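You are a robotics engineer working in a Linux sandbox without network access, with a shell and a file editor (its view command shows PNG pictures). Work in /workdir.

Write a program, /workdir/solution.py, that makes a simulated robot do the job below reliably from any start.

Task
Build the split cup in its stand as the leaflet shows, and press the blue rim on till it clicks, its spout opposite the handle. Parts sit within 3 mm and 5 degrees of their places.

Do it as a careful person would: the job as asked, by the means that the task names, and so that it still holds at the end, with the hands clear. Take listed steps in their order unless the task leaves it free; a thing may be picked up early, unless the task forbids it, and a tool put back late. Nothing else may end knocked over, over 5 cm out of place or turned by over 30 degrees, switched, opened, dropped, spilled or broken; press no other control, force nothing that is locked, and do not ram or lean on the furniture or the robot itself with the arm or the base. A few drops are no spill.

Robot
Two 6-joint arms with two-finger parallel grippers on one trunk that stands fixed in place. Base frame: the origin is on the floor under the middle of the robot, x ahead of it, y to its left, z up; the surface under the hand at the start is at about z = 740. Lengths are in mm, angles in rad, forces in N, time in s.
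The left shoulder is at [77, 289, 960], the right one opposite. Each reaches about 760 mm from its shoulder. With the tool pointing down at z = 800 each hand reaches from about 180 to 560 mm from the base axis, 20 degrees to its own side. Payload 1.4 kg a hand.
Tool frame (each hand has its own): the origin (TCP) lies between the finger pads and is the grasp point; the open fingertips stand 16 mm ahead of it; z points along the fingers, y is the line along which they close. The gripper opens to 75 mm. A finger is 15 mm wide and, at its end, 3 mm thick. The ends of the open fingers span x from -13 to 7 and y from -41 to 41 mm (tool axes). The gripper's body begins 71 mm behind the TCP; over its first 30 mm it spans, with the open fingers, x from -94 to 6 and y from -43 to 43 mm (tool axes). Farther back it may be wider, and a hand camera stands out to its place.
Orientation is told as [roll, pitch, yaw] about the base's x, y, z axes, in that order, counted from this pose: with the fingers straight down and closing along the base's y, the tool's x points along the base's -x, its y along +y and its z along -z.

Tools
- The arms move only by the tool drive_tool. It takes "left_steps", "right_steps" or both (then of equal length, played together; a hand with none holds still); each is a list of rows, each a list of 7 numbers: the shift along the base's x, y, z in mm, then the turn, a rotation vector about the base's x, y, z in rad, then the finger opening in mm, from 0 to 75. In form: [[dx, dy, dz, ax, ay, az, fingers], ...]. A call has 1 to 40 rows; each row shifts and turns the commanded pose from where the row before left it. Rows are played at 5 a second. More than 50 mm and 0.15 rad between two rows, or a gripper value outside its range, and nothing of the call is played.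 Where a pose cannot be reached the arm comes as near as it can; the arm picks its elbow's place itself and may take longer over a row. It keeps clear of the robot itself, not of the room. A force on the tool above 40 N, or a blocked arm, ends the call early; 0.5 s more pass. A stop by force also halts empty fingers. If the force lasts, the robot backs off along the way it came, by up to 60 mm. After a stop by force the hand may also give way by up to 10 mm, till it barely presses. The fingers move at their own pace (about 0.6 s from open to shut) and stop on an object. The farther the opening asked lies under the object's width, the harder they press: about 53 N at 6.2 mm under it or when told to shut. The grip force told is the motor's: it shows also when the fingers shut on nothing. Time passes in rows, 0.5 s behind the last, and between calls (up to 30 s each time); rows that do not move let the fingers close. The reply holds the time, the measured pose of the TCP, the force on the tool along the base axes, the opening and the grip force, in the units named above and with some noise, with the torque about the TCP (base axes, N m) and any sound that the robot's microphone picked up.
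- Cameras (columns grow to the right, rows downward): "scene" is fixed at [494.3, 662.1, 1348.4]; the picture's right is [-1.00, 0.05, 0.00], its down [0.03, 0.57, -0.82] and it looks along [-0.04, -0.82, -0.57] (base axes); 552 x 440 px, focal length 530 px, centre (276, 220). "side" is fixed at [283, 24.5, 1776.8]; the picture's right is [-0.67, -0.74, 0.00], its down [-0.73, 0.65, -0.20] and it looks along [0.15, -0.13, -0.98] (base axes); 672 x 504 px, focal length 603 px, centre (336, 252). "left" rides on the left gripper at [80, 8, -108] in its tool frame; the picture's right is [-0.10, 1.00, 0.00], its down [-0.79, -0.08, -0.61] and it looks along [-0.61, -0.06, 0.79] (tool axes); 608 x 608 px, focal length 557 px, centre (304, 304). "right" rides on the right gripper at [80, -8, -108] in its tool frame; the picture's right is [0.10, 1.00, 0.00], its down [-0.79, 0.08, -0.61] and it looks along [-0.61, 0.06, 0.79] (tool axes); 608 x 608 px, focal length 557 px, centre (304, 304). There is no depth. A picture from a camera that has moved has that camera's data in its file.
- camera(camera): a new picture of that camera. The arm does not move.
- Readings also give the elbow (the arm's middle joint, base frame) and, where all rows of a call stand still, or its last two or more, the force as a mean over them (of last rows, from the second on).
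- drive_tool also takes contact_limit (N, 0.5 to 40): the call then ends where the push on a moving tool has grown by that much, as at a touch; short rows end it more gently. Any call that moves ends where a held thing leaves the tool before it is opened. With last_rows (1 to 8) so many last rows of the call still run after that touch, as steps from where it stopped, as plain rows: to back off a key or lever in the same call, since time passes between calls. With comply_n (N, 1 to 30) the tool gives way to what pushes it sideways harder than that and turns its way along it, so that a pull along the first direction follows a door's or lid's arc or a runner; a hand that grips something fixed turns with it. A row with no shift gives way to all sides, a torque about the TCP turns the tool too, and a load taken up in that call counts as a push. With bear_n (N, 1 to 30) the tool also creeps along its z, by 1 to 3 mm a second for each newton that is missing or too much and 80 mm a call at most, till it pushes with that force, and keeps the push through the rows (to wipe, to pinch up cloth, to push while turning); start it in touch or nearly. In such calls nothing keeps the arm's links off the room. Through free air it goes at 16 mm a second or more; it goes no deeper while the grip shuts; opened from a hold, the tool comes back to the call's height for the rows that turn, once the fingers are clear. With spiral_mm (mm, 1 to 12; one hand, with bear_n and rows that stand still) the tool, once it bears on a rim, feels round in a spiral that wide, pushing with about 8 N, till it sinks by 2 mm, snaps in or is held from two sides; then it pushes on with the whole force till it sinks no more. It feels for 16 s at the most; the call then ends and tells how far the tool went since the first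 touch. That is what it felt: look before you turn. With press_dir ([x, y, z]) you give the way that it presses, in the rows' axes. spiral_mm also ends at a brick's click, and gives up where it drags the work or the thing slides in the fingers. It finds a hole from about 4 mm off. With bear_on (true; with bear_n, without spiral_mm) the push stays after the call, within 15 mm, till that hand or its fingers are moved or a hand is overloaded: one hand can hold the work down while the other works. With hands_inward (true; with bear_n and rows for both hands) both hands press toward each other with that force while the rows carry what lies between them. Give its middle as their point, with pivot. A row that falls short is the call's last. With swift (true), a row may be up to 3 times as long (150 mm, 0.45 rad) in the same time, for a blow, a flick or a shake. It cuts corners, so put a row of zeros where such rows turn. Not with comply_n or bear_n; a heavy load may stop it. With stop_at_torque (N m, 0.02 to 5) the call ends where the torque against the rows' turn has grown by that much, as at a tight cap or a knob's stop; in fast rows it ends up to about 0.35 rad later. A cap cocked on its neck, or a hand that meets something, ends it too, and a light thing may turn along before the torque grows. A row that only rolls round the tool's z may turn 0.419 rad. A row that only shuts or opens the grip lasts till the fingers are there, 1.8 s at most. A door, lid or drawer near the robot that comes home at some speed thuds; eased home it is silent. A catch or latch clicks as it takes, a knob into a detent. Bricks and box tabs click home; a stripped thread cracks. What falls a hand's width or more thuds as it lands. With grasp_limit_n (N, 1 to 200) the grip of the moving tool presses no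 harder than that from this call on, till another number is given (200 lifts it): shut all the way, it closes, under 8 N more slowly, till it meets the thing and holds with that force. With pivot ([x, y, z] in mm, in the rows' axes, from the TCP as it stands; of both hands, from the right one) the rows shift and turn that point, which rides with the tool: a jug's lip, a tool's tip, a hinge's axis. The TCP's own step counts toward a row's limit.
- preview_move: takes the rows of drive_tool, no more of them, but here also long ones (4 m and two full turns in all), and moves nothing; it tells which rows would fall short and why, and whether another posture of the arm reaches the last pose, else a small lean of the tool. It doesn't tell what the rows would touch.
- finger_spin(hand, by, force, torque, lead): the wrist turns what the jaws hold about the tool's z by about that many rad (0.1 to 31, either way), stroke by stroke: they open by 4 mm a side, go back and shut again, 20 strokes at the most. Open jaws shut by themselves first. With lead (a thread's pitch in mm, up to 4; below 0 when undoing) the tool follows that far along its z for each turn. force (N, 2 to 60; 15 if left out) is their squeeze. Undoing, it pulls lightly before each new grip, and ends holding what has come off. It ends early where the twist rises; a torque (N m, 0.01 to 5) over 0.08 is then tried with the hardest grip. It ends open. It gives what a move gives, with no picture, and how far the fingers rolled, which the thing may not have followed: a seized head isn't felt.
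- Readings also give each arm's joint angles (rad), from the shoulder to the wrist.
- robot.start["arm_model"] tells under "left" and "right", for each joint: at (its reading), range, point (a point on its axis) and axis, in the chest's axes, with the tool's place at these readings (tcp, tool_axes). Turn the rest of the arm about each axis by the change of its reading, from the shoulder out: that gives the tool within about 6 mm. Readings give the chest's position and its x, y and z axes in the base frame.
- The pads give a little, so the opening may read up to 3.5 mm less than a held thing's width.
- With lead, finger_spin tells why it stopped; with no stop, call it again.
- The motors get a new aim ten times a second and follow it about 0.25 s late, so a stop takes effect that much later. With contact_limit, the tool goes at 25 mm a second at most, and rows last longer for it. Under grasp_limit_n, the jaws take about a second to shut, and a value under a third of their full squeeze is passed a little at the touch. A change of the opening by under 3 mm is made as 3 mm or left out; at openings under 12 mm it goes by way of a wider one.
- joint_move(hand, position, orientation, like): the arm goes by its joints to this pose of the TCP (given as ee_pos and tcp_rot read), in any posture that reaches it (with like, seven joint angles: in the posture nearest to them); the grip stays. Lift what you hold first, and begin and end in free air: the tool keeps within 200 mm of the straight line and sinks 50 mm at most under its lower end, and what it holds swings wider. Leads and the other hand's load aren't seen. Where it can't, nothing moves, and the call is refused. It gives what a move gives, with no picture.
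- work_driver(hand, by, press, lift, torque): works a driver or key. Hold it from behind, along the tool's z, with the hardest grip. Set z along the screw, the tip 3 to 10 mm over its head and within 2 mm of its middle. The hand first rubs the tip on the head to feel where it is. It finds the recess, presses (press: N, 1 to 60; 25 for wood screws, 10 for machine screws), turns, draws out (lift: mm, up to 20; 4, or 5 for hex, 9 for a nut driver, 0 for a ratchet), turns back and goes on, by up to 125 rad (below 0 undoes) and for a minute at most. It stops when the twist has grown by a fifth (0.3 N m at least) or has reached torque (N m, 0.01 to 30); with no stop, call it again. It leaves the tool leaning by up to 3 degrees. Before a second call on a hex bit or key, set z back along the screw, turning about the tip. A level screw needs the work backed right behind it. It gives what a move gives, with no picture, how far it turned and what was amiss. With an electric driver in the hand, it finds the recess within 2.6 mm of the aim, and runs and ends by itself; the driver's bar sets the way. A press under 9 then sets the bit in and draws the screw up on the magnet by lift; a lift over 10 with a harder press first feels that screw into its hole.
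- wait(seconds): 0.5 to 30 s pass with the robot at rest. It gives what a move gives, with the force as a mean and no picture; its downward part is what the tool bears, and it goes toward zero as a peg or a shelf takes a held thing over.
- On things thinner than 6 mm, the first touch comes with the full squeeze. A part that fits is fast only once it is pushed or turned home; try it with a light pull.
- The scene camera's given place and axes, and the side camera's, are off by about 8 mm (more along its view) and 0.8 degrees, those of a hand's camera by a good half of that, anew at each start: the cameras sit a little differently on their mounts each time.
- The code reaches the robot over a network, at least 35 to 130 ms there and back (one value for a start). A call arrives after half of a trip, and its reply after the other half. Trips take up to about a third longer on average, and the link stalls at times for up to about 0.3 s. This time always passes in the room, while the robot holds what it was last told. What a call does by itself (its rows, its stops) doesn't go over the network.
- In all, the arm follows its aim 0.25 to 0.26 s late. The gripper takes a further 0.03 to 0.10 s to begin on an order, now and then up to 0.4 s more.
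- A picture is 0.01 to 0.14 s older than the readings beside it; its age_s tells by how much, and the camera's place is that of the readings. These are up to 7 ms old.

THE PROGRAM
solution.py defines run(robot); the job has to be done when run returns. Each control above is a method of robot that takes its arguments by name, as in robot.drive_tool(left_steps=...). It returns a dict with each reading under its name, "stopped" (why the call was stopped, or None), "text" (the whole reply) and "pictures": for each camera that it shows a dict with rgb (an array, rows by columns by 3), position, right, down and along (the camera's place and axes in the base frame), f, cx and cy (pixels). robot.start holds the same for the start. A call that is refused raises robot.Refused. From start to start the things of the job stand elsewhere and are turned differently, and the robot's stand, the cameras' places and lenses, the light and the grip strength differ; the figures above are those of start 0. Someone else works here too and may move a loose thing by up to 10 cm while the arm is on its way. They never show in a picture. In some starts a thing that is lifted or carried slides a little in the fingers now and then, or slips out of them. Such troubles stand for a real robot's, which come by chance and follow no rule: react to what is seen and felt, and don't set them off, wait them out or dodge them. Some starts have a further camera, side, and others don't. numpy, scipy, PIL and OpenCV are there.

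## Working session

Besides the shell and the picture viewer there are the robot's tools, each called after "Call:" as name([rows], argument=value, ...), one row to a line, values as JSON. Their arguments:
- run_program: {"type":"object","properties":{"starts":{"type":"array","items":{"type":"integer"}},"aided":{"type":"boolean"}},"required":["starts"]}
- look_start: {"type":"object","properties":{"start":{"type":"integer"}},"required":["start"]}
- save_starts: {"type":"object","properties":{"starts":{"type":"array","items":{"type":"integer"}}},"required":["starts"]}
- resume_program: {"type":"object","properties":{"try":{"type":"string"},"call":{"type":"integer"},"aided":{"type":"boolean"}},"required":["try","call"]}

Start 0 reads:
time: 0.0
left_ee_pos: [310.3, 116.8, 968.6]
left_tcp_rot: [-0.009, 0.004, -0.012]
left_contact_force: [-0.1, 0.3, -0.3]
left_ft_torque: [0.0, 0.0, 0.0]
left_gripper_width: 75.0
left_grip_force: 0.1
left_joint angles: [0.553, 0.286, 0.0, 1.541, 1.312, 1.562, 0.541]
left_elbow: [140.0, 249.8, 1212.9]
right_ee_pos: [255.4, -468.8, 966.0]
right_tcp_rot: [0.0, 0.014, -0.007]
right_contact_force: [0.5, -0.6, -0.4]
right_ft_torque: [-0.01, 0.05, -0.02]
right_gripper_width: 75.0
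right_grip_force: 0.0
right_joint angles: [-0.611, 0.093, 0.0, 1.787, 1.274, 1.58, -0.604]
right_elbow: [96.0, -325.0, 1223.0]
chest position: [0.1, 0.1, 959.9]
chest axes: [[1.0, 0.0, 0.0], [0.0, 1.0, 0.0], [0.0, 0.0, 1.0]]
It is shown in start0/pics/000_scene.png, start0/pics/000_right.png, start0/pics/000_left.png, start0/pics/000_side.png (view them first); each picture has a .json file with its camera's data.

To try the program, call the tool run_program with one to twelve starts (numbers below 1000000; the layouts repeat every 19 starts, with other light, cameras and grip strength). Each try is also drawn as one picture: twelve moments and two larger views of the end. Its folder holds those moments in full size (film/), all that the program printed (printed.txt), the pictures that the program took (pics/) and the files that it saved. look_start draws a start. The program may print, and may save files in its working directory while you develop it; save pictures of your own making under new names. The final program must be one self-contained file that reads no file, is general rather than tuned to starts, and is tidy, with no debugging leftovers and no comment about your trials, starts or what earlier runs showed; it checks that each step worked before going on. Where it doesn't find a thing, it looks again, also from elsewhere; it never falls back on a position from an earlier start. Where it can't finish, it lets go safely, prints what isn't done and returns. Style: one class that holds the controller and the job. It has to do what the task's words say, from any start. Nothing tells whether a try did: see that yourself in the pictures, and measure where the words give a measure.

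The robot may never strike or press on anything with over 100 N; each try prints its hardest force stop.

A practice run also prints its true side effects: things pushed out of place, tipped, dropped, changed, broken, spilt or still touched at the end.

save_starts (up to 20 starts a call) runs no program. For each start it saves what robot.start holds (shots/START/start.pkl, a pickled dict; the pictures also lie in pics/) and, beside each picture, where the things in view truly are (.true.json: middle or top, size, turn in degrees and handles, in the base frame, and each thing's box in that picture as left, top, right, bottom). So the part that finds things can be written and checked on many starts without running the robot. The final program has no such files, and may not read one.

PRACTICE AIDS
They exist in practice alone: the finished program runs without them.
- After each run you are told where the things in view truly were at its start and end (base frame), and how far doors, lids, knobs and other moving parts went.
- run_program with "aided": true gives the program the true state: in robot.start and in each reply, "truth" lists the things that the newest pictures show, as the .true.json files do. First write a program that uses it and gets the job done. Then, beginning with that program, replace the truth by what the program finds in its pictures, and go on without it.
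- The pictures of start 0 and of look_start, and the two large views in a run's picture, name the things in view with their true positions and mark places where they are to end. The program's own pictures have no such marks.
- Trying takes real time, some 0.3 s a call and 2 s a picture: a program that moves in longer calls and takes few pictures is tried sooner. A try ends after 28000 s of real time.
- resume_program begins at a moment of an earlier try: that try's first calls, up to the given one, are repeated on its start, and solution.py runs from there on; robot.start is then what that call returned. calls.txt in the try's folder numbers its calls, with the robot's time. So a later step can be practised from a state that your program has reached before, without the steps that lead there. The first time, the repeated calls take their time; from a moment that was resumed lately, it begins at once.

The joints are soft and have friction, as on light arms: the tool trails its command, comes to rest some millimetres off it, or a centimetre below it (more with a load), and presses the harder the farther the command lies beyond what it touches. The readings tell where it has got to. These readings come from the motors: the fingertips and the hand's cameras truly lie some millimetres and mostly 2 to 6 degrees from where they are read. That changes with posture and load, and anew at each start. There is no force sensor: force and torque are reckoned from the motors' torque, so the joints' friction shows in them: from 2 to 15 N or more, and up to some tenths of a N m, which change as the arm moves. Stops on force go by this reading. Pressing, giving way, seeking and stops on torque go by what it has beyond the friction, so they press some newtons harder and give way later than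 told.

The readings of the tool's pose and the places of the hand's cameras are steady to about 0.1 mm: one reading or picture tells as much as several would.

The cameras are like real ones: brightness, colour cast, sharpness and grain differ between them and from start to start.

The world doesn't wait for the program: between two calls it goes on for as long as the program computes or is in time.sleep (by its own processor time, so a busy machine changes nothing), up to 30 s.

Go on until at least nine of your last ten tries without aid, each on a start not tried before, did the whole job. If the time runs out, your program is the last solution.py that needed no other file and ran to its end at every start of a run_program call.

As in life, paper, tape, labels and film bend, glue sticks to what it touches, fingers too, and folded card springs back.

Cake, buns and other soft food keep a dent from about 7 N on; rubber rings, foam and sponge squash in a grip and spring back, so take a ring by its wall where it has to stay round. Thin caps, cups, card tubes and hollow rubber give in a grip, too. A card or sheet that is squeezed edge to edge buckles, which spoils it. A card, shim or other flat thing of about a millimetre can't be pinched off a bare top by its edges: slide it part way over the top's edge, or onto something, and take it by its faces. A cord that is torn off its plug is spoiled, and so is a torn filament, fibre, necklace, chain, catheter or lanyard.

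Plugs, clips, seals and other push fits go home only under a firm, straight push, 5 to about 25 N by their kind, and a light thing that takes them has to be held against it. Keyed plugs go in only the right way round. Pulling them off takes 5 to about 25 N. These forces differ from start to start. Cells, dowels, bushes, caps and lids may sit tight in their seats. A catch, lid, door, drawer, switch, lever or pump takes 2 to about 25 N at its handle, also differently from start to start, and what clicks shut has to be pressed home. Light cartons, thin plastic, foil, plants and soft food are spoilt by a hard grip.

```bash
cd /workdir; ls -laR . | head -50; for f in start0/pics/*.json; do echo $f; cat $f; echo; done; nproc; free -g; python3 -V
```

```text
.:
total 16
drwxr-xr-x  4 agent agent 4096 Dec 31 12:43 .
drwxr-xr-x 22 root  root  4096 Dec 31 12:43 ..
drwxr-xr-x  2 agent agent 4096 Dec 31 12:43 pics
drwxr-xr-x  3 agent agent 4096 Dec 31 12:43 start0

./pics:
total 8
drwxr-xr-x 2 agent agent 4096 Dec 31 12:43 .
drwxr-xr-x 4 agent agent 4096 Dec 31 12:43 ..

./start0:
total 12
drwxr-xr-x 3 agent agent 4096 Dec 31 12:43 .
drwxr-xr-x 4 agent agent 4096 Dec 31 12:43 ..
drwxr-xr-x 2 agent agent 4096 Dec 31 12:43 pics

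./start0/pics:
total 1684
drwxr-xr-x 2 agent agent   4096 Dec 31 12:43 .
drwxr-xr-x 3 agent agent   4096 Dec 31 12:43 ..
-rw-r--r-- 1 agent agent    195 Jan  1  1970 000_left.json
-rw-r--r-- 1 agent agent 401030 Jan  1  1970 000_left.png
-rw-r--r-- 1 agent agent    196 Jan  1  1970 000_right.json
-rw-r--r-- 1 agent agent 405394 Jan  1  1970 000_right.png
-rw-r--r-- 1 agent agent    195 Jan  1  1970 000_scene.json
-rw-r--r-- 1 agent agent 398178 Jan  1  1970 000_scene.png
-rw-r--r-- 1 agent agent    196 Jan  1  1970 000_side.json
-rw-r--r-- 1 agent agent 489499 Jan  1  1970 000_side.png
start0/pics/000_left.json
{"position": [231.7, 125.1, 1076.1], "right": [0.1087, 0.994, -0.007], "down": [0.7869, -0.0817, 0.6116], "along": [0.6074, -0.072, -0.7911], "f": 556.9, "cx": 304.0, "cy": 304.0, "age_s": 0.025}
start0/pics/000_right.json
{"position": [177.7, -474.5, 1074.8], "right": [-0.0914, 0.9958, 0.003], "down": [0.7953, 0.0712, 0.6021], "along": [0.5993, 0.0575, -0.7985], "f": 556.9, "cx": 304.0, "cy": 304.0, "age_s": 0.025}
start0/pics/000_scene.json
{"position": [494.3, 662.1, 1348.4], "right": [-0.9986, 0.0538, 0.0], "down": [0.0308, 0.5722, -0.8195], "along": [-0.0441, -0.8184, -0.573], "f": 530.2, "cx": 276.0, "cy": 220.0, "age_s": 0.048}
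start0/pics/000_side.json
{"position": [283.0, 24.5, 1776.8], "right": [-0.6677, -0.7444, 0.0], "down": [-0.7293, 0.6541, -0.2009], "along": [0.1495, -0.1341, -0.9796], "f": 602.7, "cx": 336.0, "cy": 252.0, "age_s": 0.023}
2
               total        used        free      shared  buff/cache   available
Mem:               3           0           3           0           0           3
Swap:              0           0           0
Python 3.13.15
```

View /workdir/start0/pics/000_scene.png

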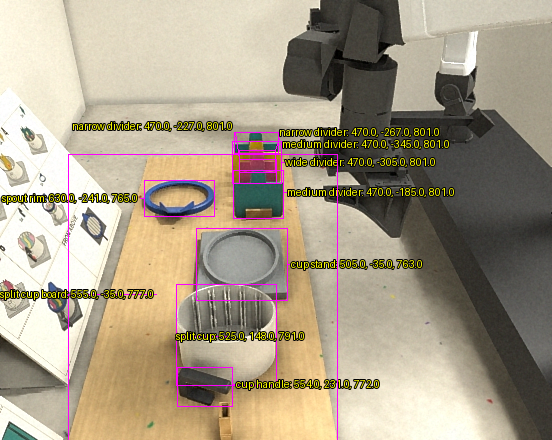

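View /workdir/start0/pics/000_right.png

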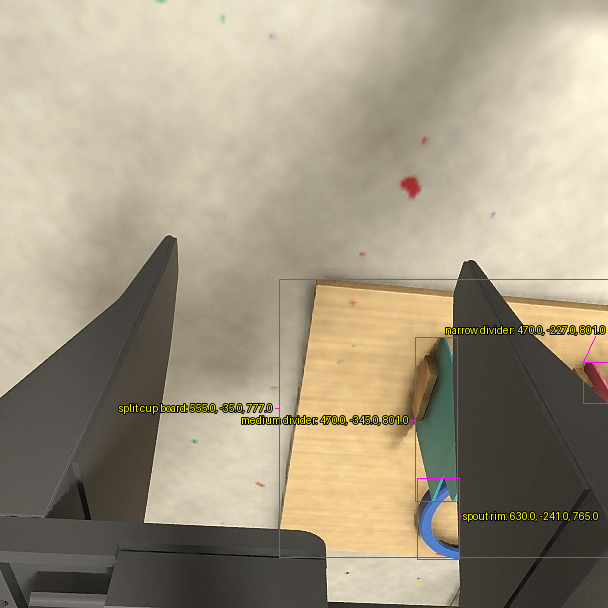

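View /workdir/start0/pics/000_left.png

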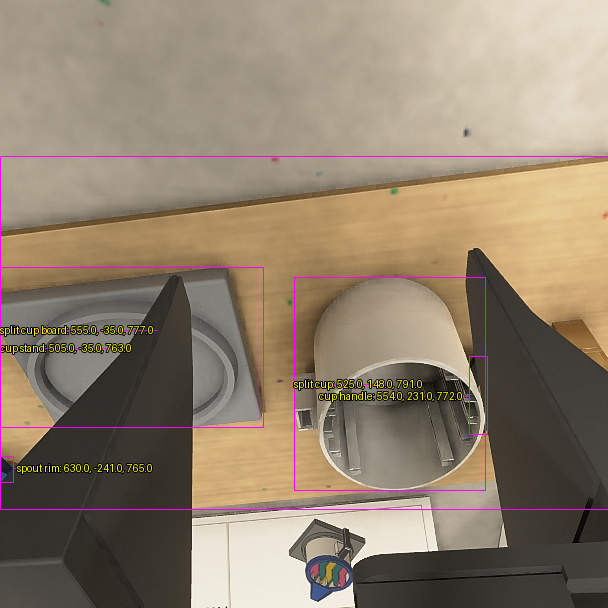

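View /workdir/start0/pics/000_side.png

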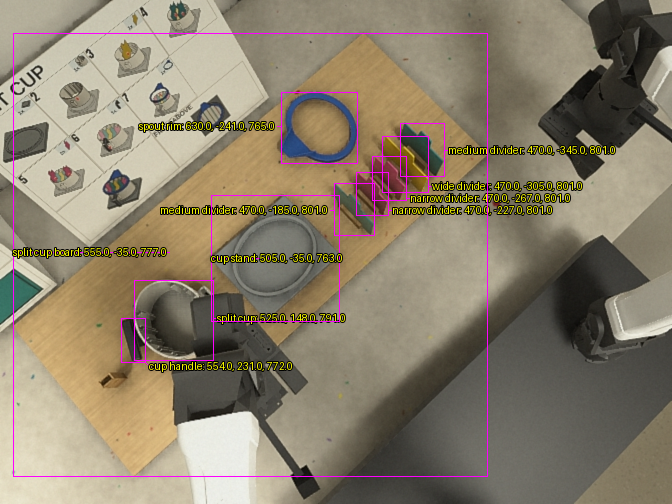

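Call:
save_starts(starts=[0,1,2,3,4,5,6,7,8,9,10,11,12,13,14,15,16,17,18,19])

```text
shots/0: start.pkl, pics/000_scene.true.json, pics/000_right.true.json, pics/000_left.true.json, pics/000_side.true.json
shots/1: start.pkl, pics/000_scene.true.json, pics/000_right.true.json, pics/000_left.true.json, pics/000_side.true.json
shots/2: start.pkl, pics/000_scene.true.json, pics/000_right.true.json, pics/000_left.true.json, pics/000_side.true.json
shots/3: start.pkl, pics/000_scene.true.json, pics/000_right.true.json, pics/000_left.true.json, pics/000_side.true.json
shots/4: start.pkl, pics/000_scene.true.json, pics/000_right.true.json, pics/000_left.true.json, pics/000_side.true.json
shots/5: start.pkl, pics/000_scene.true.json, pics/000_right.true.json, pics/000_left.true.json, pics/000_side.true.json
shots/6: start.pkl, pics/000_scene.true.json, pics/000_right.true.json, pics/000_left.true.json, pics/000_side.true.json
shots/7: start.pkl, pics/000_scene.true.json, pics/000_right.true.json, pics/000_left.true.json, pics/000_side.true.json
shots/8: start.pkl, pics/000_scene.true.json, pics/000_right.true.json, pics/000_left.true.json, pics/000_side.true.json
shots/9: start.pkl, pics/000_scene.true.json, pics/000_right.true.json, pics/000_left.true.json, pics/000_side.true.json
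shots/10: start.pkl, pics/000_scene.true.json, pics/000_right.true.json, pics/000_left.true.json, pics/000_side.true.json
shots/11: start.pkl, pics/000_scene.true.json, pics/000_right.true.json, pics/000_left.true.json, pics/000_side.true.json
shots/12: start.pkl, pics/000_scene.true.json, pics/000_right.true.json, pics/000_left.true.json, pics/000_side.true.json
shots/13: start.pkl, pics/000_scene.true.json, pics/000_right.true.json, pics/000_left.true.json, pics/000_side.true.json
shots/14: start.pkl, pics/000_scene.true.json, pics/000_right.true.json, pics/000_left.true.json, pics/000_side.true.json
shots/15: start.pkl, pics/000_scene.true.json, pics/000_right.true.json, pics/000_left.true.json, pics/000_side.true.json
shots/16: start.pkl, pics/000_scene.true.json, pics/000_right.true.json, pics/000_left.true.json, pics/000_side.true.json
shots/17: start.pkl, pics/000_scene.true.json, pics/000_right.true.json, pics/000_left.true.json, pics/000_side.true.json
shots/18: start.pkl, pics/000_scene.true.json, pics/000_right.true.json, pics/000_left.true.json, pics/000_side.true.json
shots/19: start.pkl, pics/000_scene.true.json, pics/000_right.true.json, pics/000_left.true.json, pics/000_side.true.json
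```

```bash
cd /workdir; ls -R shots/0 shots/1; cat shots/0/pics/000_scene.true.json; echo; python3 -c "
import pickle
d=pickle.load(open('shots/0/start.pkl','rb'))
for k,v in d.items():
    if k=='pictures':
        for c,p in v.items(): print(c,{a:(b if a!='rgb' else b.shape) for a,b in p.items()})
    else: print(k,repr(v))
"; pip list 2>/dev/null
```

```text
shots/0:
pics
start.pkl

shots/0/pics:
000_left.json
000_left.png
000_left.true.json
000_right.json
000_right.png
000_right.true.json
000_scene.json
000_scene.png
000_scene.true.json
000_side.json
000_side.png
000_side.true.json

shots/1:
pics
start.pkl

shots/1/pics:
000_left.json
000_left.png
000_left.true.json
000_right.json
000_right.png
000_right.true.json
000_scene.json
000_scene.png
000_scene.true.json
000_side.json
000_side.png
000_side.true.json
{"time_s": 0.0, "things": [{"name": "split cup", "centre": [525.0, 148.0, 791.0], "size": [135.0, 125.0, 85.0], "yaw": 0.0, "tilt": 0, "foot_top_z": [749.0, 834.0], "box": [176, 284, 276, 385]}, {"name": "wide divider", "centre": [470.0, -305.0, 801.0], "size": [2.0, 102.0, 105.0], "yaw": -90.0, "tilt": 0, "foot_top_z": [749.0, 854.0], "box": [232, 141, 281, 183]}, {"name": "medium divider", "centre": [470.0, -185.0, 801.0], "size": [2.0, 95.0, 105.0], "yaw": -90.0, "tilt": 0, "foot_top_z": [749.0, 854.0], "box": [233, 170, 283, 218]}, {"name": "medium divider", "centre": [470.0, -345.0, 801.0], "size": [2.0, 95.0, 105.0], "yaw": -90.0, "tilt": 0, "foot_top_z": [749.0, 854.0], "box": [234, 132, 278, 153]}, {"name": "narrow divider", "centre": [470.0, -267.0, 801.0], "size": [2.0, 71.0, 105.0], "yaw": -90.0, "tilt": 2, "foot_top_z": [749.0, 854.0], "box": [239, 150, 275, 172]}, {"name": "narrow divider", "centre": [470.0, -227.0, 801.0], "size": [2.0, 71.0, 105.0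], "yaw": -90.0, "tilt": 2, "foot_top_z": [749.0, 854.0], "box": [239, 159, 276, 183]}, {"name": "cup handle", "centre": [554.0, 231.0, 772.0], "size": [16.0, 47.0, 72.0], "yaw": -113.0, "tilt": 90, "foot_top_z": [749.0, 796.0], "box": [177, 367, 232, 406]}, {"name": "spout rim", "centre": [630.0, -241.0, 765.0], "size": [144.0, 146.0, 31.0], "yaw": 0.0, "tilt": 0, "foot_top_z": [749.0, 780.0], "box": [144, 180, 214, 216]}, {"name": "cup stand", "centre": [505.0, -35.0, 763.0], "size": [170.0, 145.0, 29.0], "yaw": -90.0, "tilt": 0, "foot_top_z": [749.0, 778.0], "box": [196, 228, 287, 300]}, {"name": "split cup board", "centre": [555.0, -35.0, 777.0], "size": [820.0, 330.0, 75.0], "yaw": -90.0, "tilt": 0, "foot_top_z": [740.0, 815.0], "box": [68, 154, 337, 440]}]}
stopped None
text 'time: 0.0\nleft_ee_pos: [310.3, 116.8, 968.6]\nleft_tcp_rot: [-0.009, 0.004, -0.012]\nleft_contact_force: [-0.1, 0.3, -0.3]\nleft_ft_torque: [0.0, 0.0, 0.0]\nleft_gripper_width: 75.0\nleft_grip_force: 0.1\nleft_joint angles: [0.553, 0.286, 0.0, 1.541, 1.312, 1.562, 0.541]\nleft_elbow: [140.0, 249.8, 1212.9]\nright_ee_pos: [255.4, -468.8, 966.0]\nright_tcp_rot: [0.0, 0.014, -0.007]\nright_contact_force: [0.5, -0.6, -0.4]\nright_ft_torque: [-0.01, 0.05, -0.02]\nright_gripper_width: 75.0\nright_grip_force: 0.0\nright_joint angles: [-0.611, 0.093, 0.0, 1.787, 1.274, 1.58, -0.604]\nright_elbow: [96.0, -325.0, 1223.0]\nchest position: [0.1, 0.1, 959.9]\nchest axes: [[1.0, 0.0, 0.0], [0.0, 1.0, 0.0], [0.0, 0.0, 1.0]]'
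time 0.0
left_ee_pos [310.3, 116.8, 968.6]
left_tcp_rot [-0.009, 0.004, -0.012]
left_contact_force [-0.1, 0.3, -0.3]
left_ft_torque [0.0, 0.0, 0.0]
left_gripper_width 75.0
left_grip_force 0.1
left_joint angles [0.553, 0.286, 0.0, 1.541, 1.312, 1.562, 0.541]
left_elbow [140.0, 249.8, 1212.9]
right_ee_pos [255.4, -468.8, 966.0]
right_tcp_rot [0.0, 0.014, -0.007]
right_contact_force [0.5, -0.6, -0.4]
right_ft_torque [-0.01, 0.05, -0.02]
right_gripper_width 75.0
right_grip_force 0.0
right_joint angles [-0.611, 0.093, 0.0, 1.787, 1.274, 1.58, -0.604]
right_elbow [96.0, -325.0, 1223.0]
chest position [0.1, 0.1, 959.9]
chest axes [[1.0, 0.0, 0.0], [0.0, 1.0, 0.0], [0.0, 0.0, 1.0]]
scene {'position': array([ 494.3,  662.1, 1348.4]), 'right': array([-0.9986,  0.0538,  0.    ]), 'down': array([ 0.0308,  0.5722, -0.8195]), 'along': array([-0.0441, -0.8184, -0.573 ]), 'f': 530.2, 'cx': 276.0, 'cy': 220.0, 'age_s': 0.048, 'rgb': (440, 552, 3)}
right {'position': array([ 177.7, -474.5, 1074.8]), 'right': array([-0.0914,  0.9958,  0.003 ]), 'down': array([0.7953, 0.0712, 0.6021]), 'along': array([ 0.5993,  0.0575, -0.7985]), 'f': 556.9, 'cx': 304.0, 'cy': 304.0, 'age_s': 0.025, 'rgb': (608, 608, 3)}
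left {'position': array([ 231.7,  125.1, 1076.1]), 'right': array([ 0.1087,  0.994 , -0.007 ]), 'down': array([ 0.7869, -0.0817,  0.6116]), 'along': array([ 0.6074, -0.072 , -0.7911]), 'f': 556.9, 'cx': 304.0, 'cy': 304.0, 'age_s': 0.025, 'rgb': (608, 608, 3)}
side {'position': array([ 283. ,   24.5, 1776.8]), 'right': array([-0.6677, -0.7444,  0.    ]), 'down': array([-0.7293,  0.6541, -0.2009]), 'along': array([ 0.1495, -0.1341, -0.9796]), 'f': 602.7, 'cx': 336.0, 'cy': 252.0, 'age_s': 0.023, 'rgb': (504, 672, 3)}
arm_model {'left': {'at': [0.55379, 0.28658, 0.0, 1.54113, 1.31231, 1.56207, 0.54175], 'range': [[-2.58309, 3.01942], [-1.53589, 2.05949], [0.0, 0.0], [0.03491, 3.05433], [-1.53589, 1.53589], [0.03491, 3.10669], [-2.05949, 2.05949]], 'point': [[60.0, 300.0, -40.9], [77.0, 289.5, 0.0], [77.0, 289.5, 0.0], [140.5, 250.2, 253.2], [355.0, 117.5, 249.0], [388.7, 96.7, 175.1], [355.0, 117.2, 139.7]], 'axis': [[0.0, 0.0, -1.0], [0.526, 0.8505, 0.0], [0.0, 0.0, 0.0], [0.526, 0.8505, 0.0], [0.526, 0.8505, 0.0], [0.8505, -0.526, 0.0015], [0.0033, 0.0082, 1.0]], 'slides': [False, False, False, False, False, False, False], 'tcp': [310.5, 116.7, 8.8], 'tool_axes': [[-0.9999, 0.0122, 0.0032], [0.0122, 0.9999, -0.0083], [-0.0033, -0.0082, -1.0]]}, 'right': {'at': [-0.61052, 0.09215, 0.0, 1.78792, 1.27392, 1.57865, -0.60319], 'range': [[-2.58309, 3.01942], [-1.53589, 2.05949], [0.0, 0.0], [0.03491, 3.05433], [-1.53589, 1.53589], [0.03491, 3.10669], [-2.05949, 2.05949]], 'point': [[60.0, -300.0, -40.9], [76.4, -311.4, 0.0], [76.4, -311.4, 0.0], [96.3, -325.4, 262.9], [302.5, -469.6, 245.5], [334.1, -491.8, 171.0], [301.2, -469.1, 136.2]], 'axis': [[0.0, 0.0, 1.0], [0.5733, 0.8194, 0.0], [0.0, 0.0, 0.0], [0.5733, 0.8194, 0.0], [0.5733, 0.8194, 0.0], [-0.8193, 0.5732, 0.0123],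 [-0.0146, 0.0006, -0.9999]], 'slides': [False, False, False, False, False, False, False], 'tcp': [255.3, -468.7, 5.9], 'tool_axes': [[-0.9999, 0.0073, 0.0146], [0.0073, 1.0, 0.0004], [-0.0146, 0.0006, -0.9999]]}}
```

```bash
cd /workdir; cat > tools_list.py <<'E'
import json,glob,pickle,sys
for s in range(20):
    d=pickle.load(open(f'shots/{s}/start.pkl','rb'))
    seen={}
    for f in glob.glob(f'shots/{s}/pics/*.true.json'):
        for t in json.load(open(f))['things']:
            seen[(t['name'],tuple(t['centre']))]=t
    print('==',s,'side' in d,d['left_ee_pos'],d['right_ee_pos'],d['scene']['position'],d['scene']['f'],d['scene']['rgb'].shape,d['left']['f'],d['left']['rgb'].shape,d['chest position'])
    for k in sorted(seen):
        t=seen[k]; print('   ',t['name'],t['centre'],t['size'],t['yaw'],t['tilt'],t['foot_top_z'])
E
python3 tools_list.py | head -120
```

```text
Traceback (most recent call last):
  File "/workdir/tools_list.py", line 8, in <module>
    print('==',s,'side' in d,d['left_ee_pos'],d['right_ee_pos'],d['scene']['position'],d['scene']['f'],d['scene']['rgb'].shape,d['left']['f'],d['left']['rgb'].shape,d['chest position'])
                                                                ~^^^^^^^^^
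KeyError: 'scene'
```

```bash
cd /workdir; sed -i "s/'side' in d,/'side' in d['pictures'],/; s/d\['scene'\]/d['pictures']['scene']/g; s/d\['left'\]/d['pictures']['left']/g" tools_list.py; python3 tools_list.py > list.txt; grep == list.txt; grep -v == list.txt | head -0; python3 - <<'E'
import re
for l in open('/workdir/list.txt'):
    if l.startswith('=='): print(l[:6]); continue
    m=re.match(r'\s+(.*?) (\[.*?\]) (\[.*?\]) (\S+) (\S+) (.*)',l)
    print('  ',m[1][:16],m[2].replace('.0',''),m[3].replace('.0',''),m[4],m[5])
E
```

```text
== 0 True [310.3, 116.8, 968.6] [255.4, -468.8, 966.0] [ 494.3  662.1 1348.4] 530.2 (440, 552, 3) 556.9 (608, 608, 3) [0.1, 0.1, 959.9]
== 1 True [263.1, 78.7, 1012.0] [247.0, -481.0, 965.6] [ 622.9  578.7 1524.8] 490.9 (440, 552, 3) 556.9 (608, 608, 3) [0.1, 0.3, 959.8]
== 2 True [312.0, 111.1, 969.3] [263.5, -459.1, 964.8] [ 747.2  408.  1566.7] 455.6 (440, 552, 3) 556.9 (608, 608, 3) [-0.1, 0.1, 960.1]
== 3 True [316.9, 97.1, 969.4] [233.7, -494.4, 1001.5] [ 318.5 -602.6 1682.1] 431.3 (440, 552, 3) 556.9 (608, 608, 3) [-0.0, 0.1, 960.1]
== 4 True [293.6, 161.0, 1003.7] [276.6, -440.3, 964.9] [ 571.1  879.7 1814. ] 604.4 (440, 552, 3) 556.9 (608, 608, 3) [0.1, -0.1, 960.1]
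== 5 True [303.8, 131.9, 969.0] [264.2, -465.2, 964.8] [-128.1  553.4 1863.2] 604.4 (440, 552, 3) 556.9 (608, 608, 3) [0.1, -0.1, 960.1]
== 6 True [305.6, 132.8, 968.8] [272.3, -446.8, 966.1] [ 235.3  672.9 1441.5] 482.8 (440, 552, 3) 556.9 (608, 608, 3) [-0.1, 0.1, 959.9]
== 7 True [309.9, 118.1, 969.5] [255.1, -476.3, 966.4] [ 812.9  469.4 1455.3] 494.6 (440, 552, 3) 556.9 (608, 608, 3) [-0.1, 0.1, 960.0]
== 8 True [340.9, 198.2, 968.0] [276.0, -446.8, 966.2] [ 698.   563.  1476.5] 500.2 (440, 552, 3) 556.9 (608, 608, 3) [-0.2, -0.1, 960.0]
== 9 True [297.3, 155.3, 991.4] [260.8, -468.6, 965.9] [ 307.9 -598.9 1651.8] 536.7 (440, 552, 3) 556.9 (608, 608, 3) [0.1, 0.1, 960.1]
== 10 True [330.4, 216.9, 995.0] [280.0, -436.3, 966.4] [ 591.9  792.1 1475.3] 447.7 (440, 552, 3) 556.9 (608, 608, 3) [-0.0, -0.2, 959.8]
== 11 True [331.7, 213.7, 968.3] [278.1, -438.8, 966.9] [ 306.3 -492.2 1701.2] 495.0 (440, 552, 3) 556.9 (608, 608, 3) [0.2, -0.1, 960.1]
== 12 True [311.0, 116.2, 990.0] [244.9, -486.1, 965.9] [ 201.2 -702.  1528.2] 574.8 (440, 552, 3) 556.9 (608, 608, 3) [-0.1, -0.1, 960.0]
== 13 True [262.6, 64.4, 970.7] [251.3, -478.8, 999.1] [ 278.7  684.2 1438.3] 503.6 (440, 552, 3) 556.9 (608, 608, 3) [-0.1, 0.0, 960.1]
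== 14 True [263.0, 63.1, 969.8] [247.0, -478.7, 966.3] [ 229.  -576.8 1638.2] 519.0 (440, 552, 3) 556.9 (608, 608, 3) [-0.0, -0.1, 960.0]
== 15 True [311.6, 127.4, 968.3] [244.0, -486.5, 966.2] [ 284.7 -615.5 1638.7] 524.7 (440, 552, 3) 556.9 (608, 608, 3) [0.1, -0.1, 960.1]
== 16 True [268.3, 51.4, 969.1] [237.2, -490.6, 992.4] [ 213.4  813.7 1660.7] 604.4 (440, 552, 3) 556.9 (608, 608, 3) [0.1, 0.0, 960.1]
== 17 True [306.3, 128.0, 1004.2] [247.1, -480.6, 972.3] [ 747.5  580.5 1483.3] 495.4 (440, 552, 3) 556.9 (608, 608, 3) [-0.0, 0.0, 960.0]
== 18 True [301.1, 141.6, 968.9] [257.9, -466.6, 965.9] [ 663.9  617.8 1448.2] 490.9 (440, 552, 3) 556.9 (608, 608, 3) [-0.1, -0.0, 960.1]
== 19 True [259.7, 78.6, 1006.7] [258.2, -471.7, 1011.2] [ 787.3  747.  1755.7] 604.4 (440, 552, 3) 556.9 (608, 608, 3) [-0.1, -0.2, 959.8]
== 0 T
   cup handle [554, 231, 772] [16, 47, 72] -113.0 90
   cup stand [505, -35, 763] [170, 145, 29] -90.0 0
   medium divider [470, -345, 801] [2, 95, 105] -90.0 0
   medium divider [470, -185, 801] [2, 95, 105] -90.0 0
   narrow divider [470, -267, 801] [2, 71, 105] -90.0 2
   narrow divider [470, -227, 801] [2, 71, 105] -90.0 2
   split cup [525, 148, 791] [135, 125, 85] 0.0 0
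   split cup board [555, -35, 777] [820, 330, 75] -90.0 0
   spout rim [630, -241, 765] [144, 146, 31] 0.0 0
   wide divider [470, -305, 801] [2, 102, 105] -90.0 0
== 1 T
   cup handle [417, 269, 757] [16, 47, 72] -123.0 90
   cup stand [505, -85, 763] [170, 145, 29] -90.0 0
   medium divider [470, -395, 801] [2, 95, 105] -90.0 0
   medium divider [470, -235, 801] [2, 95, 105] -90.0 0
   narrow divider [470, -317, 801] [2, 71, 105] -90.0 2
   narrow divider [470, -277, 801] [2, 71, 105] -90.0 2
   split cup [607, 126, 791] [135, 125, 85] 3.0 0
   split cup board [555, -85, 777] [820, 330, 75] -90.0 0
   spout rim [630, -291, 765] [144, 146, 31] 0.0 0
   wide divider [470, -355, 801] [2, 102, 105] -90.0 0
== 2 T
   cup handle [334, 157, 748] [16, 47, 72] 145.0 90
   cup stand [505, 15, 763] [170, 145, 29] -90.0 0
   medium divider [470, -295, 801] [2, 95, 105] -90.0 0
   medium divider [470, -135, 801] [2, 95, 105] -90.0 0
   narrow divider [470, -217, 801] [2, 71, 105] -90.0 2
   narrow divider [470, -177, 801] [2, 71, 105] -90.0 2
   split cup [602, 211, 791] [135, 125, 85] -110.0 0
   split cup board [555, 15, 777] [820, 330, 75] -90.0 0
   spout rim [630, -191, 765] [144, 146, 31] 0.0 0
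   wide divider [470, -255, 801] [2, 102, 105] -90.0 0
== 3 T
   cup handle [487, 233, 772] [16, 47, 72] -176.0 90
   cup stand [505, -135, 763] [170, 145, 29] -90.0 0
   medium divider [470, -445, 801] [2, 95, 105] -90.0 0
   medium divider [470, -285, 801] [2, 95, 105] -90.0 0
   narrow divider [470, -367, 801] [2, 71, 105] -90.0 2
   narrow divider [470, -327, 801] [2, 71, 105] -90.0 2
   split cup [522, 82, 791] [135, 125, 85] 94.0 0
   split cup board [555, -135, 777] [820, 330, 75] -90.0 0
   spout rim [630, -341, 765] [144, 146, 31] 0.0 0
   wide divider [470, -405, 801] [2, 102, 105] -90.0 0
== 4 T
   cup handle [476, 370, 757] [16, 47, 72] -49.0 90
   cup stand [505, 15, 763] [170, 145, 29] -90.0 0
   medium divider [470, -295, 801] [2, 95, 105] -90.0 0
   medium divider [470, -135, 801] [2, 95, 105] -90.0 0
   narrow divider [470, -217, 801] [2, 71, 105] -90.0 2
   narrow divider [470, -177, 801] [2, 71, 105] -90.0 2
   split cup [549, 207, 791] [135, 125, 85] 10.0 0
   split cup board [555, 15, 777] [820, 330, 75] -90.0 0
   spout rim [616, -171, 765] [144, 146, 31] -88.0 0
   wide divider [470, -255, 801] [2, 102, 105] -90.0 0
== 5 T
   cup handle [471, 332, 757] [16, 47, 72] -48.0 90
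   cup stand [505, -35, 763] [170, 145, 29] -90.0 0
   medium divider [470, -345, 801] [2, 95, 105] -90.0 0
   medium divider [470, -185, 801] [2, 95, 105] -90.0 0
   narrow divider [470, -266, 801] [2, 71, 105] -90.0 2
   narrow divider [470, -226, 801] [2, 71, 105] -90.0 2
   split cup [566, 150, 791] [135, 125, 85] -2.0 0
   split cup board [555, -35, 777] [820, 330, 75] -90.0 0
   spout rim [630, -241, 765] [144, 146, 31] 0.0 0
   wide divider [470, -305, 801] [2, 102, 105] -90.0 0
== 6 T
   cup handle [484, 331, 757] [16, 47, 72] -25.0 90
   cup stand [555, 15, 763] [170, 145, 29] -90.0 0
   medium divider [520, -295, 801] [2, 95, 105] -90.0 0
   medium divider [520, -135, 801] [2, 95, 105] -90.0 0
   narrow divider [520, -216, 801] [2, 71, 105] -90.0 2
   narrow divider [520, -176, 801] [2, 71, 105] -90.0 2
   split cup [575, 198, 791] [135, 125, 85] 0.0 0
   split cup board [605, 15, 777] [820, 330, 75] -90.0 0
   spout rim [680, -191, 765] [144, 146, 31] 0.0 0
   wide divider [520, -255, 801] [2, 102, 105] -90.0 0
== 7 T
   cup handle [405, 204, 757] [16, 47, 72] 33.0 90
   cup stand [505, -35, 763] [170, 145, 29] -90.0 0
   medium divider [470, -345, 801] [2, 95, 105] -90.0 0
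   medium divider [470, -185, 801] [2, 95, 105] -90.0 0
   narrow divider [470, -267, 801] [2, 71, 105] -90.0 2
   narrow divider [470, -227, 801] [2, 71, 105] -90.0 2
   split cup [520, 172, 791] [135, 125, 85] -15.0 0
   split cup board [555, -35, 777] [820, 330, 75] -90.0 0
   spout rim [619, -260, 765] [144, 146, 31] -167.0 0
   wide divider [470, -305, 801] [2, 102, 105] -90.0 0
== 8 T
   cup handle [362, 182, 748] [16, 47, 72] -155.0 90
   cup stand [505, 65, 763] [170, 145, 29] -90.0 0
   medium divider [470, -245, 801] [2, 95, 105] -90.0 0
   medium divider [470, -85, 801] [2, 95, 105] -90.0 0
   narrow divider [470, -167, 801] [2, 71, 105] -90.0 2
   narrow divider [470, -127, 801] [2, 71, 105] -90.0 2
   split cup [603, 245, 791] [135, 125, 85] -76.0 0
   split cup board [555, 65, 777] [820, 330, 75] -90.0 0
   spout rim [627, -121, 765] [144, 146, 31] 87.0 0
   wide divider [470, -205, 801] [2, 102, 105] -90.0 0
== 9 T
   cup handle [415, 246, 757] [16, 47, 72] 57.0 90
   cup stand [505, -35, 763] [170, 145, 29] -90.0 0
   medium divider [470, -345, 801] [2, 95, 105] -90.0 0
   medium divider [470, -185, 801] [2, 95, 105] -90.0 0
   narrow divider [470, -267, 801] [2, 71, 105] -90.0 2
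   narrow divider [470, -227, 801] [2, 71, 105] -90.0 2
   split cup [557, 193, 791] [135, 125, 85] -160.0 0
   split cup board [555, -35, 777] [820, 330, 75] -90.0 0
   spout rim [630, -241, 765] [144, 146, 31] 0.0 0
   wide divider [470, -305, 801] [2, 102, 105] -90.0 0
== 10 
   cup handle [459, 462, 748] [16, 47, 72] 64.0 90
   cup stand [505, 15, 763] [170, 145, 29] -90.0 0
   medium divider [470, -295, 801] [2, 95, 105] -90.0 0
   medium divider [470, -135, 801] [2, 95, 105] -90.0 0
   narrow divider [470, -216, 801] [2, 71, 105] -90.0 2
   narrow divider [470, -176, 801] [2, 71, 105] -90.0 2
   split cup [555, 196, 791] [135, 125, 85] -21.0 0
   split cup board [555, 15, 777] [820, 330, 75] -90.0 0
   spout rim [630, -191, 765] [144, 146, 31] 0.0 0
   wide divider [470, -255, 801] [2, 102, 105] -90.0 0
== 11 
   cup handle [513, 427, 757] [16, 47, 72] -57.0 90
   cup stand [555, 15, 763] [170, 145, 29] -90.0 0
   medium divider [520, -295, 801] [2, 95, 105] -90.0 0
   medium divider [520, -135, 801] [2, 95, 105] -90.0 0
   narrow divider [520, -217, 801] [2, 71, 105] -90.0 2
   narrow divider [520, -177, 801] [2, 71, 105] -90.0 2
   split cup [581, 228, 791] [135, 125, 85] -19.0 0
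   split cup board [605, 15, 777] [820, 330, 75] -90.0 0
   spout rim [680, -191, 765] [144, 146, 31] 0.0 0
   wide divider [520, -255, 801] [2, 102, 105] -90.0 0
== 12 
   cup handle [482, 212, 757] [16, 47, 72] -76.0 90
   cup stand [555, -85, 763] [170, 145, 29] -90.0 0
   medium divider [520, -395, 801] [2, 95, 105] -90.0 0
   medium divider [520, -235, 801] [2, 95, 105] -90.0 0
   narrow divider [520, -317, 801] [2, 71, 105] -90.0 2
   narrow divider [520, -277, 801] [2, 71, 105] -90.0 2
   split cup [645, 121, 791] [135, 125, 85] -1.0 0
   split cup board [605, -85, 777] [820, 330, 75] -90.0 0
   spout rim [680, -291, 765] [144, 146, 31] 0.0 0
   wide divider [520, -355, 801] [2, 102, 105] -90.0 0
== 13 
   cup handle [565, 318, 757] [16, 47, 72] -79.0 90
   cup stand [555, -85, 763] [170, 145, 29] -90.0 0
   medium divider [520, -395, 801] [2, 95, 105] -90.0 0
   medium divider [520, -235, 801] [2, 95, 105] -90.0 0
   narrow divider [520, -317, 801] [2, 71, 105] -90.0 2
   narrow divider [520, -277, 801] [2, 71, 105] -90.0 2
   split cup [643, 100, 791] [135, 125, 85] -11.0 0
   split cup board [605, -85, 777] [820, 330, 75] -90.0 0
   spout rim [680, -291, 765] [144, 146, 31] 0.0 0
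   wide divider [520, -355, 801] [2, 102, 105] -90.0 0
== 14 
   cup handle [497, 297, 757] [16, 47, 72] 104.0 90
   cup stand [505, -85, 763] [170, 145, 29] -90.0 0
   medium divider [470, -395, 801] [2, 95, 105] -90.0 0
   medium divider [470, -235, 801] [2, 95, 105] -90.0 0
   narrow divider [470, -316, 801] [2, 71, 105] -90.0 2
   narrow divider [470, -276, 801] [2, 71, 105] -90.0 2
   split cup [608, 111, 791] [135, 125, 85] -176.0 0
   split cup board [555, -85, 777] [820, 330, 75] -90.0 0
   spout rim [630, -291, 765] [144, 146, 31] 0.0 0
   wide divider [470, -355, 801] [2, 102, 105] -90.0 0
== 15 
   cup handle [427, 219, 757] [16, 47, 72] -126.0 90
   cup stand [505, -85, 763] [170, 145, 29] -90.0 0
   medium divider [470, -395, 801] [2, 95, 105] -90.0 0
   medium divider [470, -235, 801] [2, 95, 105] -90.0 0
   narrow divider [470, -317, 801] [2, 71, 105] -90.0 2
   narrow divider [470, -277, 801] [2, 71, 105] -90.0 2
   split cup [557, 129, 791] [135, 125, 85] 10.0 0
   split cup board [555, -85, 777] [820, 330, 75] -90.0 0
   spout rim [630, -291, 765] [144, 146, 31] 0.0 0
   wide divider [470, -355, 801] [2, 102, 105] -90.0 0
== 16 
   cup handle [434, 180, 757] [16, 47, 72] -51.0 90
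   cup stand [505, -85, 763] [170, 145, 29] -90.0 0
   medium divider [470, -395, 801] [2, 95, 105] -90.0 0
   medium divider [470, -235, 801] [2, 95, 105] -90.0 0
   narrow divider [470, -317, 801] [2, 71, 105] -90.0 2
   narrow divider [470, -277, 801] [2, 71, 105] -90.0 2
   split cup [577, 96, 791] [135, 125, 85] 97.0 0
   split cup board [555, -85, 777] [820, 330, 75] -90.0 0
   spout rim [630, -291, 765] [144, 146, 31] 0.0 0
   wide divider [470, -355, 801] [2, 102, 105] -90.0 0
== 17 
   cup handle [489, 255, 757] [16, 47, 72] -62.0 90
   cup stand [555, -85, 763] [170, 145, 29] -90.0 0
   medium divider [520, -395, 801] [2, 95, 105] -90.0 0
   medium divider [520, -235, 801] [2, 95, 105] -90.0 0
   narrow divider [520, -316, 801] [2, 71, 105] -90.0 2
   narrow divider [520, -276, 801] [2, 71, 105] -90.0 2
   split cup [623, 134, 791] [135, 125, 85] -170.0 0
   spout rim [680, -271, 765] [144, 146, 31] -100.0 0
   wide divider [520, -355, 801] [2, 102, 105] -90.0 0
== 18 
   cup handle [432, 271, 757] [16, 47, 72] -53.0 90
   cup stand [505, -35, 763] [170, 145, 29] -90.0 0
   medium divider [470, -345, 801] [2, 95, 105] -90.0 0
   medium divider [470, -185, 801] [2, 95, 105] -90.0 0
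   narrow divider [470, -266, 801] [2, 71, 105] -90.0 2
   narrow divider [470, -226, 801] [2, 71, 105] -90.0 2
   split cup [578, 154, 791] [135, 125, 85] -100.0 0
   split cup board [555, -35, 777] [820, 330, 75] -90.0 0
   spout rim [630, -241, 765] [144, 146, 31] 0.0 0
   wide divider [470, -305, 801] [2, 102, 105] -90.0 0
== 19 
   cup handle [554, 231, 772] [16, 47, 72] -113.0 90
   cup stand [505, -35, 763] [170, 145, 29] -90.0 0
   medium divider [470, -345, 801] [2, 95, 105] -90.0 0
   medium divider [470, -185, 801] [2, 95, 105] -90.0 0
   narrow divider [470, -267, 801] [2, 71, 105] -90.0 2
   narrow divider [470, -227, 801] [2, 71, 105] -90.0 2
   split cup [525, 148, 791] [135, 125, 85] 0.0 0
   split cup board [555, -35, 777] [820, 330, 75] -90.0 0
   spout rim [630, -241, 765] [144, 146, 31] 0.0 0
   wide divider [470, -305, 801] [2, 102, 105] -90.0 0
```

```bash
cd /workdir; mkdir -p v; cat > mont.py <<'E'
import sys,cv2,numpy as np
def mont(files,cols,out,w=None,labels=None):
    ims=[cv2.imread(f) if isinstance(f,str) else f for f in files]
    if w: ims=[cv2.resize(i,(w,int(i.shape[0]*w/i.shape[1])),interpolation=cv2.INTER_AREA if w<i.shape[1] else cv2.INTER_CUBIC) for i in ims]
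    H=max(i.shape[0] for i in ims);W=max(i.shape[1] for i in ims)
    rows=(len(ims)+cols-1)//cols
    M=np.zeros((rows*H,cols*W,3),np.uint8)
    for k,i in enumerate(ims):
        r,c=divmod(k,cols); M[r*H:r*H+i.shape[0],c*W:c*W+i.shape[1]]=i
        if labels: cv2.putText(M,str(labels[k]),(c*W+4,r*H+16),0,0.5,(0,0,255),1)
    cv2.imwrite(out,M)
if __name__=='__main__':
    mont(sys.argv[4:],int(sys.argv[2]),sys.argv[1],int(sys.argv[3]) or None,[f.split('/')[-1][:-4] for f in sys.argv[4:]])
E
python3 mont.py v/a.png 3 0 shots/{1,2,3,4,8,10}/pics/000_side.png
python3 -c "
import cv2
i=cv2.imread('shots/0/pics/000_side.png')[0:230,0:280]
cv2.imwrite('v/b.png',cv2.resize(i,None,fx=4,fy=4,interpolation=cv2.INTER_CUBIC))"
```

```text
(no output)
```

View /workdir/v/a.png

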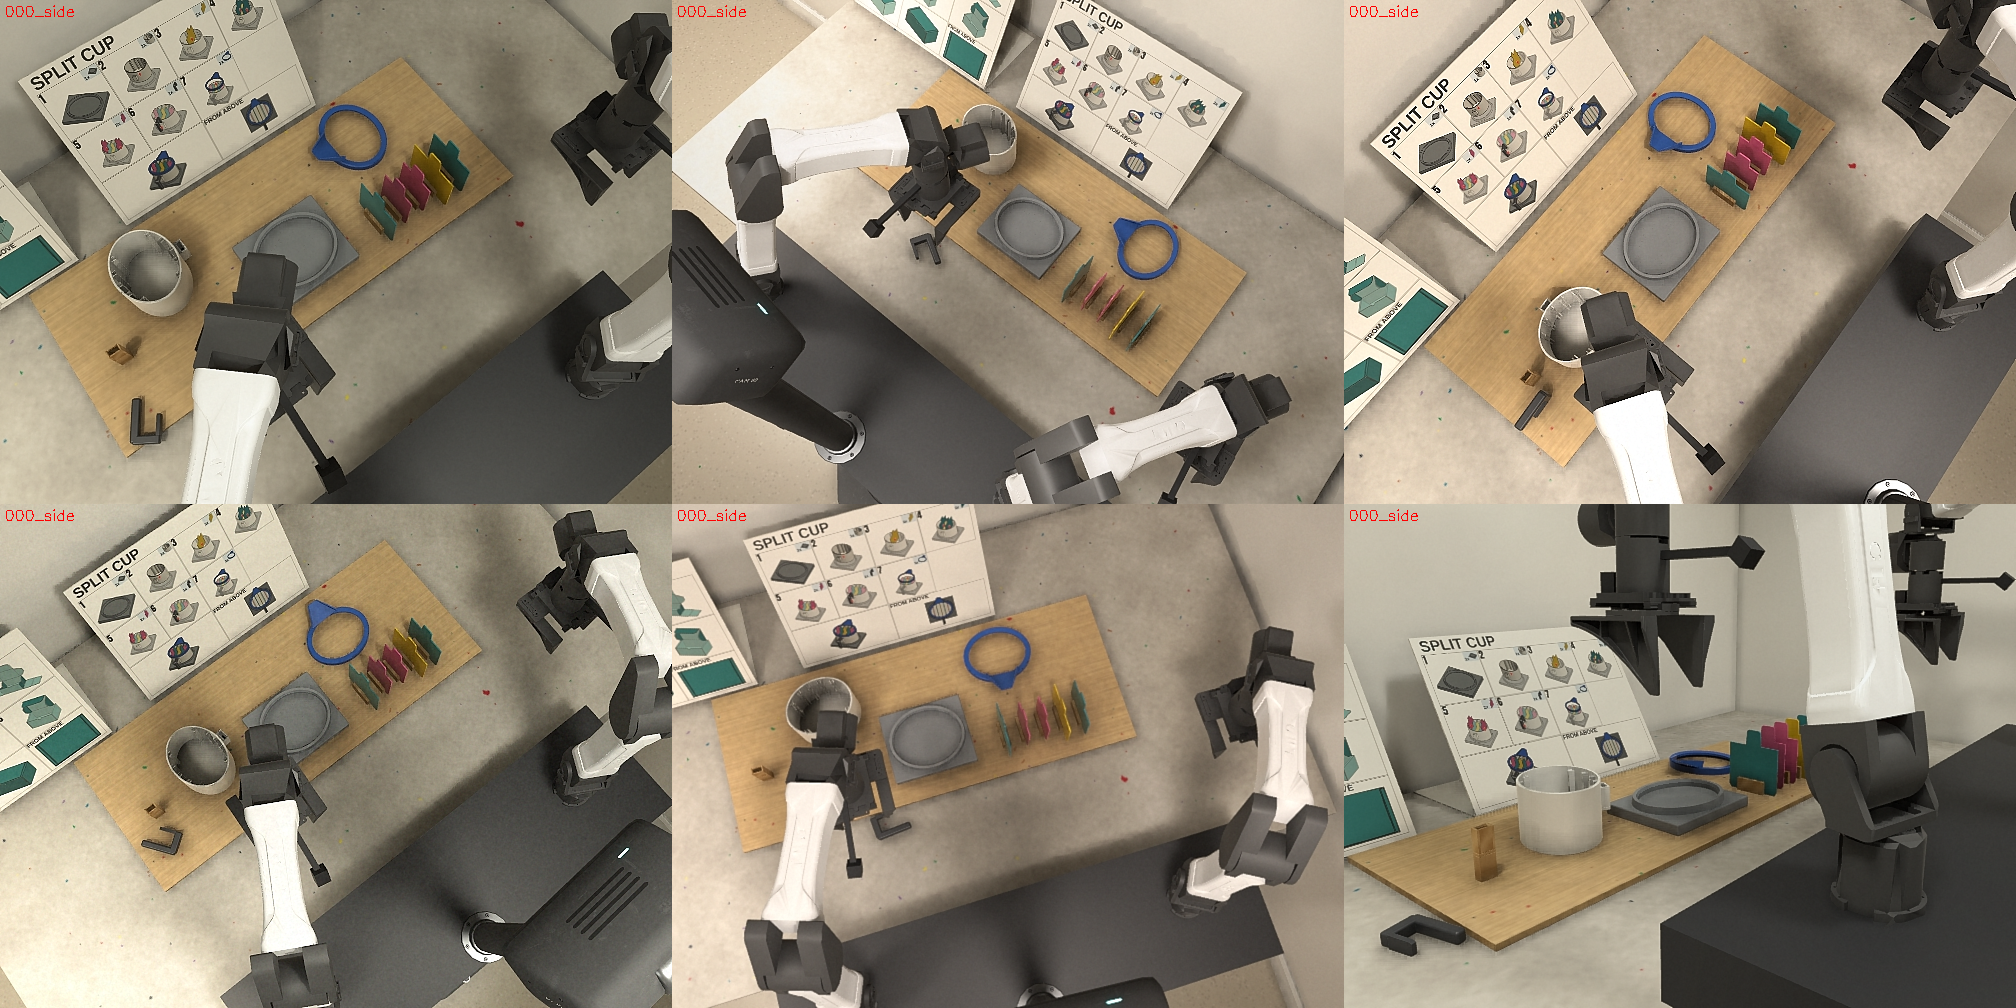

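```bash
cd /workdir; cat > base.py <<'E'
import numpy as np, pickle, time
from scipy.spatial.transform import Rotation as Rot
R0=np.diag([-1.,1,-1])
def rpy(r,p,y): return Rot.from_euler('xyz',[r,p,y]).as_matrix()@R0
class B:
    def __init__(s,robot):
        s.r=robot; s.last=robot.start; s.cmd={}; s.g={}; s.log=[]
        for h in('left','right'):
            s.cmd[h]=s.pose(h); s.g[h]=75
    def pose(s,h):
        return np.array(s.last[h+'_ee_pos'],float), rpy(*s.last[h+'_tcp_rot'])
    def go(s,h,p,R=None,g=None,step=35,hold=0,**k):
        p0,Ra=s.cmd[h]; R=Ra if R is None else R
        if g is not None: s.g[h]=g
        d=np.array(p,float)-p0; w=Rot.from_matrix(R@Ra.T).as_rotvec()
        n=int(max(1,np.ceil(np.linalg.norm(d)/step),np.ceil(np.linalg.norm(w)/0.13)))
        rows=[list(d/n)+list(w/n)+[s.g[h]]]*n+[[0]*6+[s.g[h]]]*hold
        s.last=s.r.drive_tool(**{h+'_steps':[[float(x) for x in r] for r in rows]},**k)
        s.cmd[h]=(np.array(p,float),R)
        q,Q=s.pose(h)
        print(h,'go',np.round(p,1),'err',np.round(q-p,1),np.round(Rot.from_matrix(Q@R.T).as_rotvec(),3),'F',s.last[h+'_contact_force'],'w',s.last[h+'_gripper_width'],s.last['stopped'],'t',s.last['time'], list(s.last.get('pictures',{})))
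        return s.last
    def pic(s,c):
        r=s.r.camera(camera=c); s.log.append(r); return r
E
cat base.py > solution.py; cat >> solution.py <<'E'
def run(robot):
    b=B(robot)
    print([a for a in dir(robot) if not a.startswith('_')])
    r=b.go('left',[450,100,1020],rpy(0,-0.3,0)); print(r['text']); print([k for k in r])
    r=b.pic('left'); print(r['text']); print([k for k in r]); print(r.get('truth'))
    for y in (70,-20,-110):
        b.go('left',[660,y,1000],rpy(0,-0.5,0)); b.pic('left')
    for y in (-110,-20,70):
        b.go('left',[650,y,920],rpy(0,-0.4,0)); b.pic('left')
    b.go('left',[520,148,930],rpy(0,0.0,0)); b.pic('left')
    b.go('left',[500,148,900],rpy(0,0.3,0)); b.pic('left')
    b.go('left',[470,148,880],rpy(0,0.0,0)); b.pic('left')
    b.go('left',[470,260,880],rpy(0,0.0,0)); b.pic('left')
    b.go('left',[470,-35,860],rpy(0,0.0,0)); b.pic('left')
    b.go('left',[400,150,960],rpy(0,0.0,0))
    b.go('right',[420,-270,930],rpy(0,0,0)); b.pic('right')
    b.go('right',[580,-240,920],rpy(0,0,0)); b.pic('right')
    b.go('right',[470,-400,920],rpy(0,0,1.2)); b.pic('right')
    print(robot.preview_move(right_steps=[[300,0,0,0,0,0,75]])['text'])
E
```

```text
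(no output)
```

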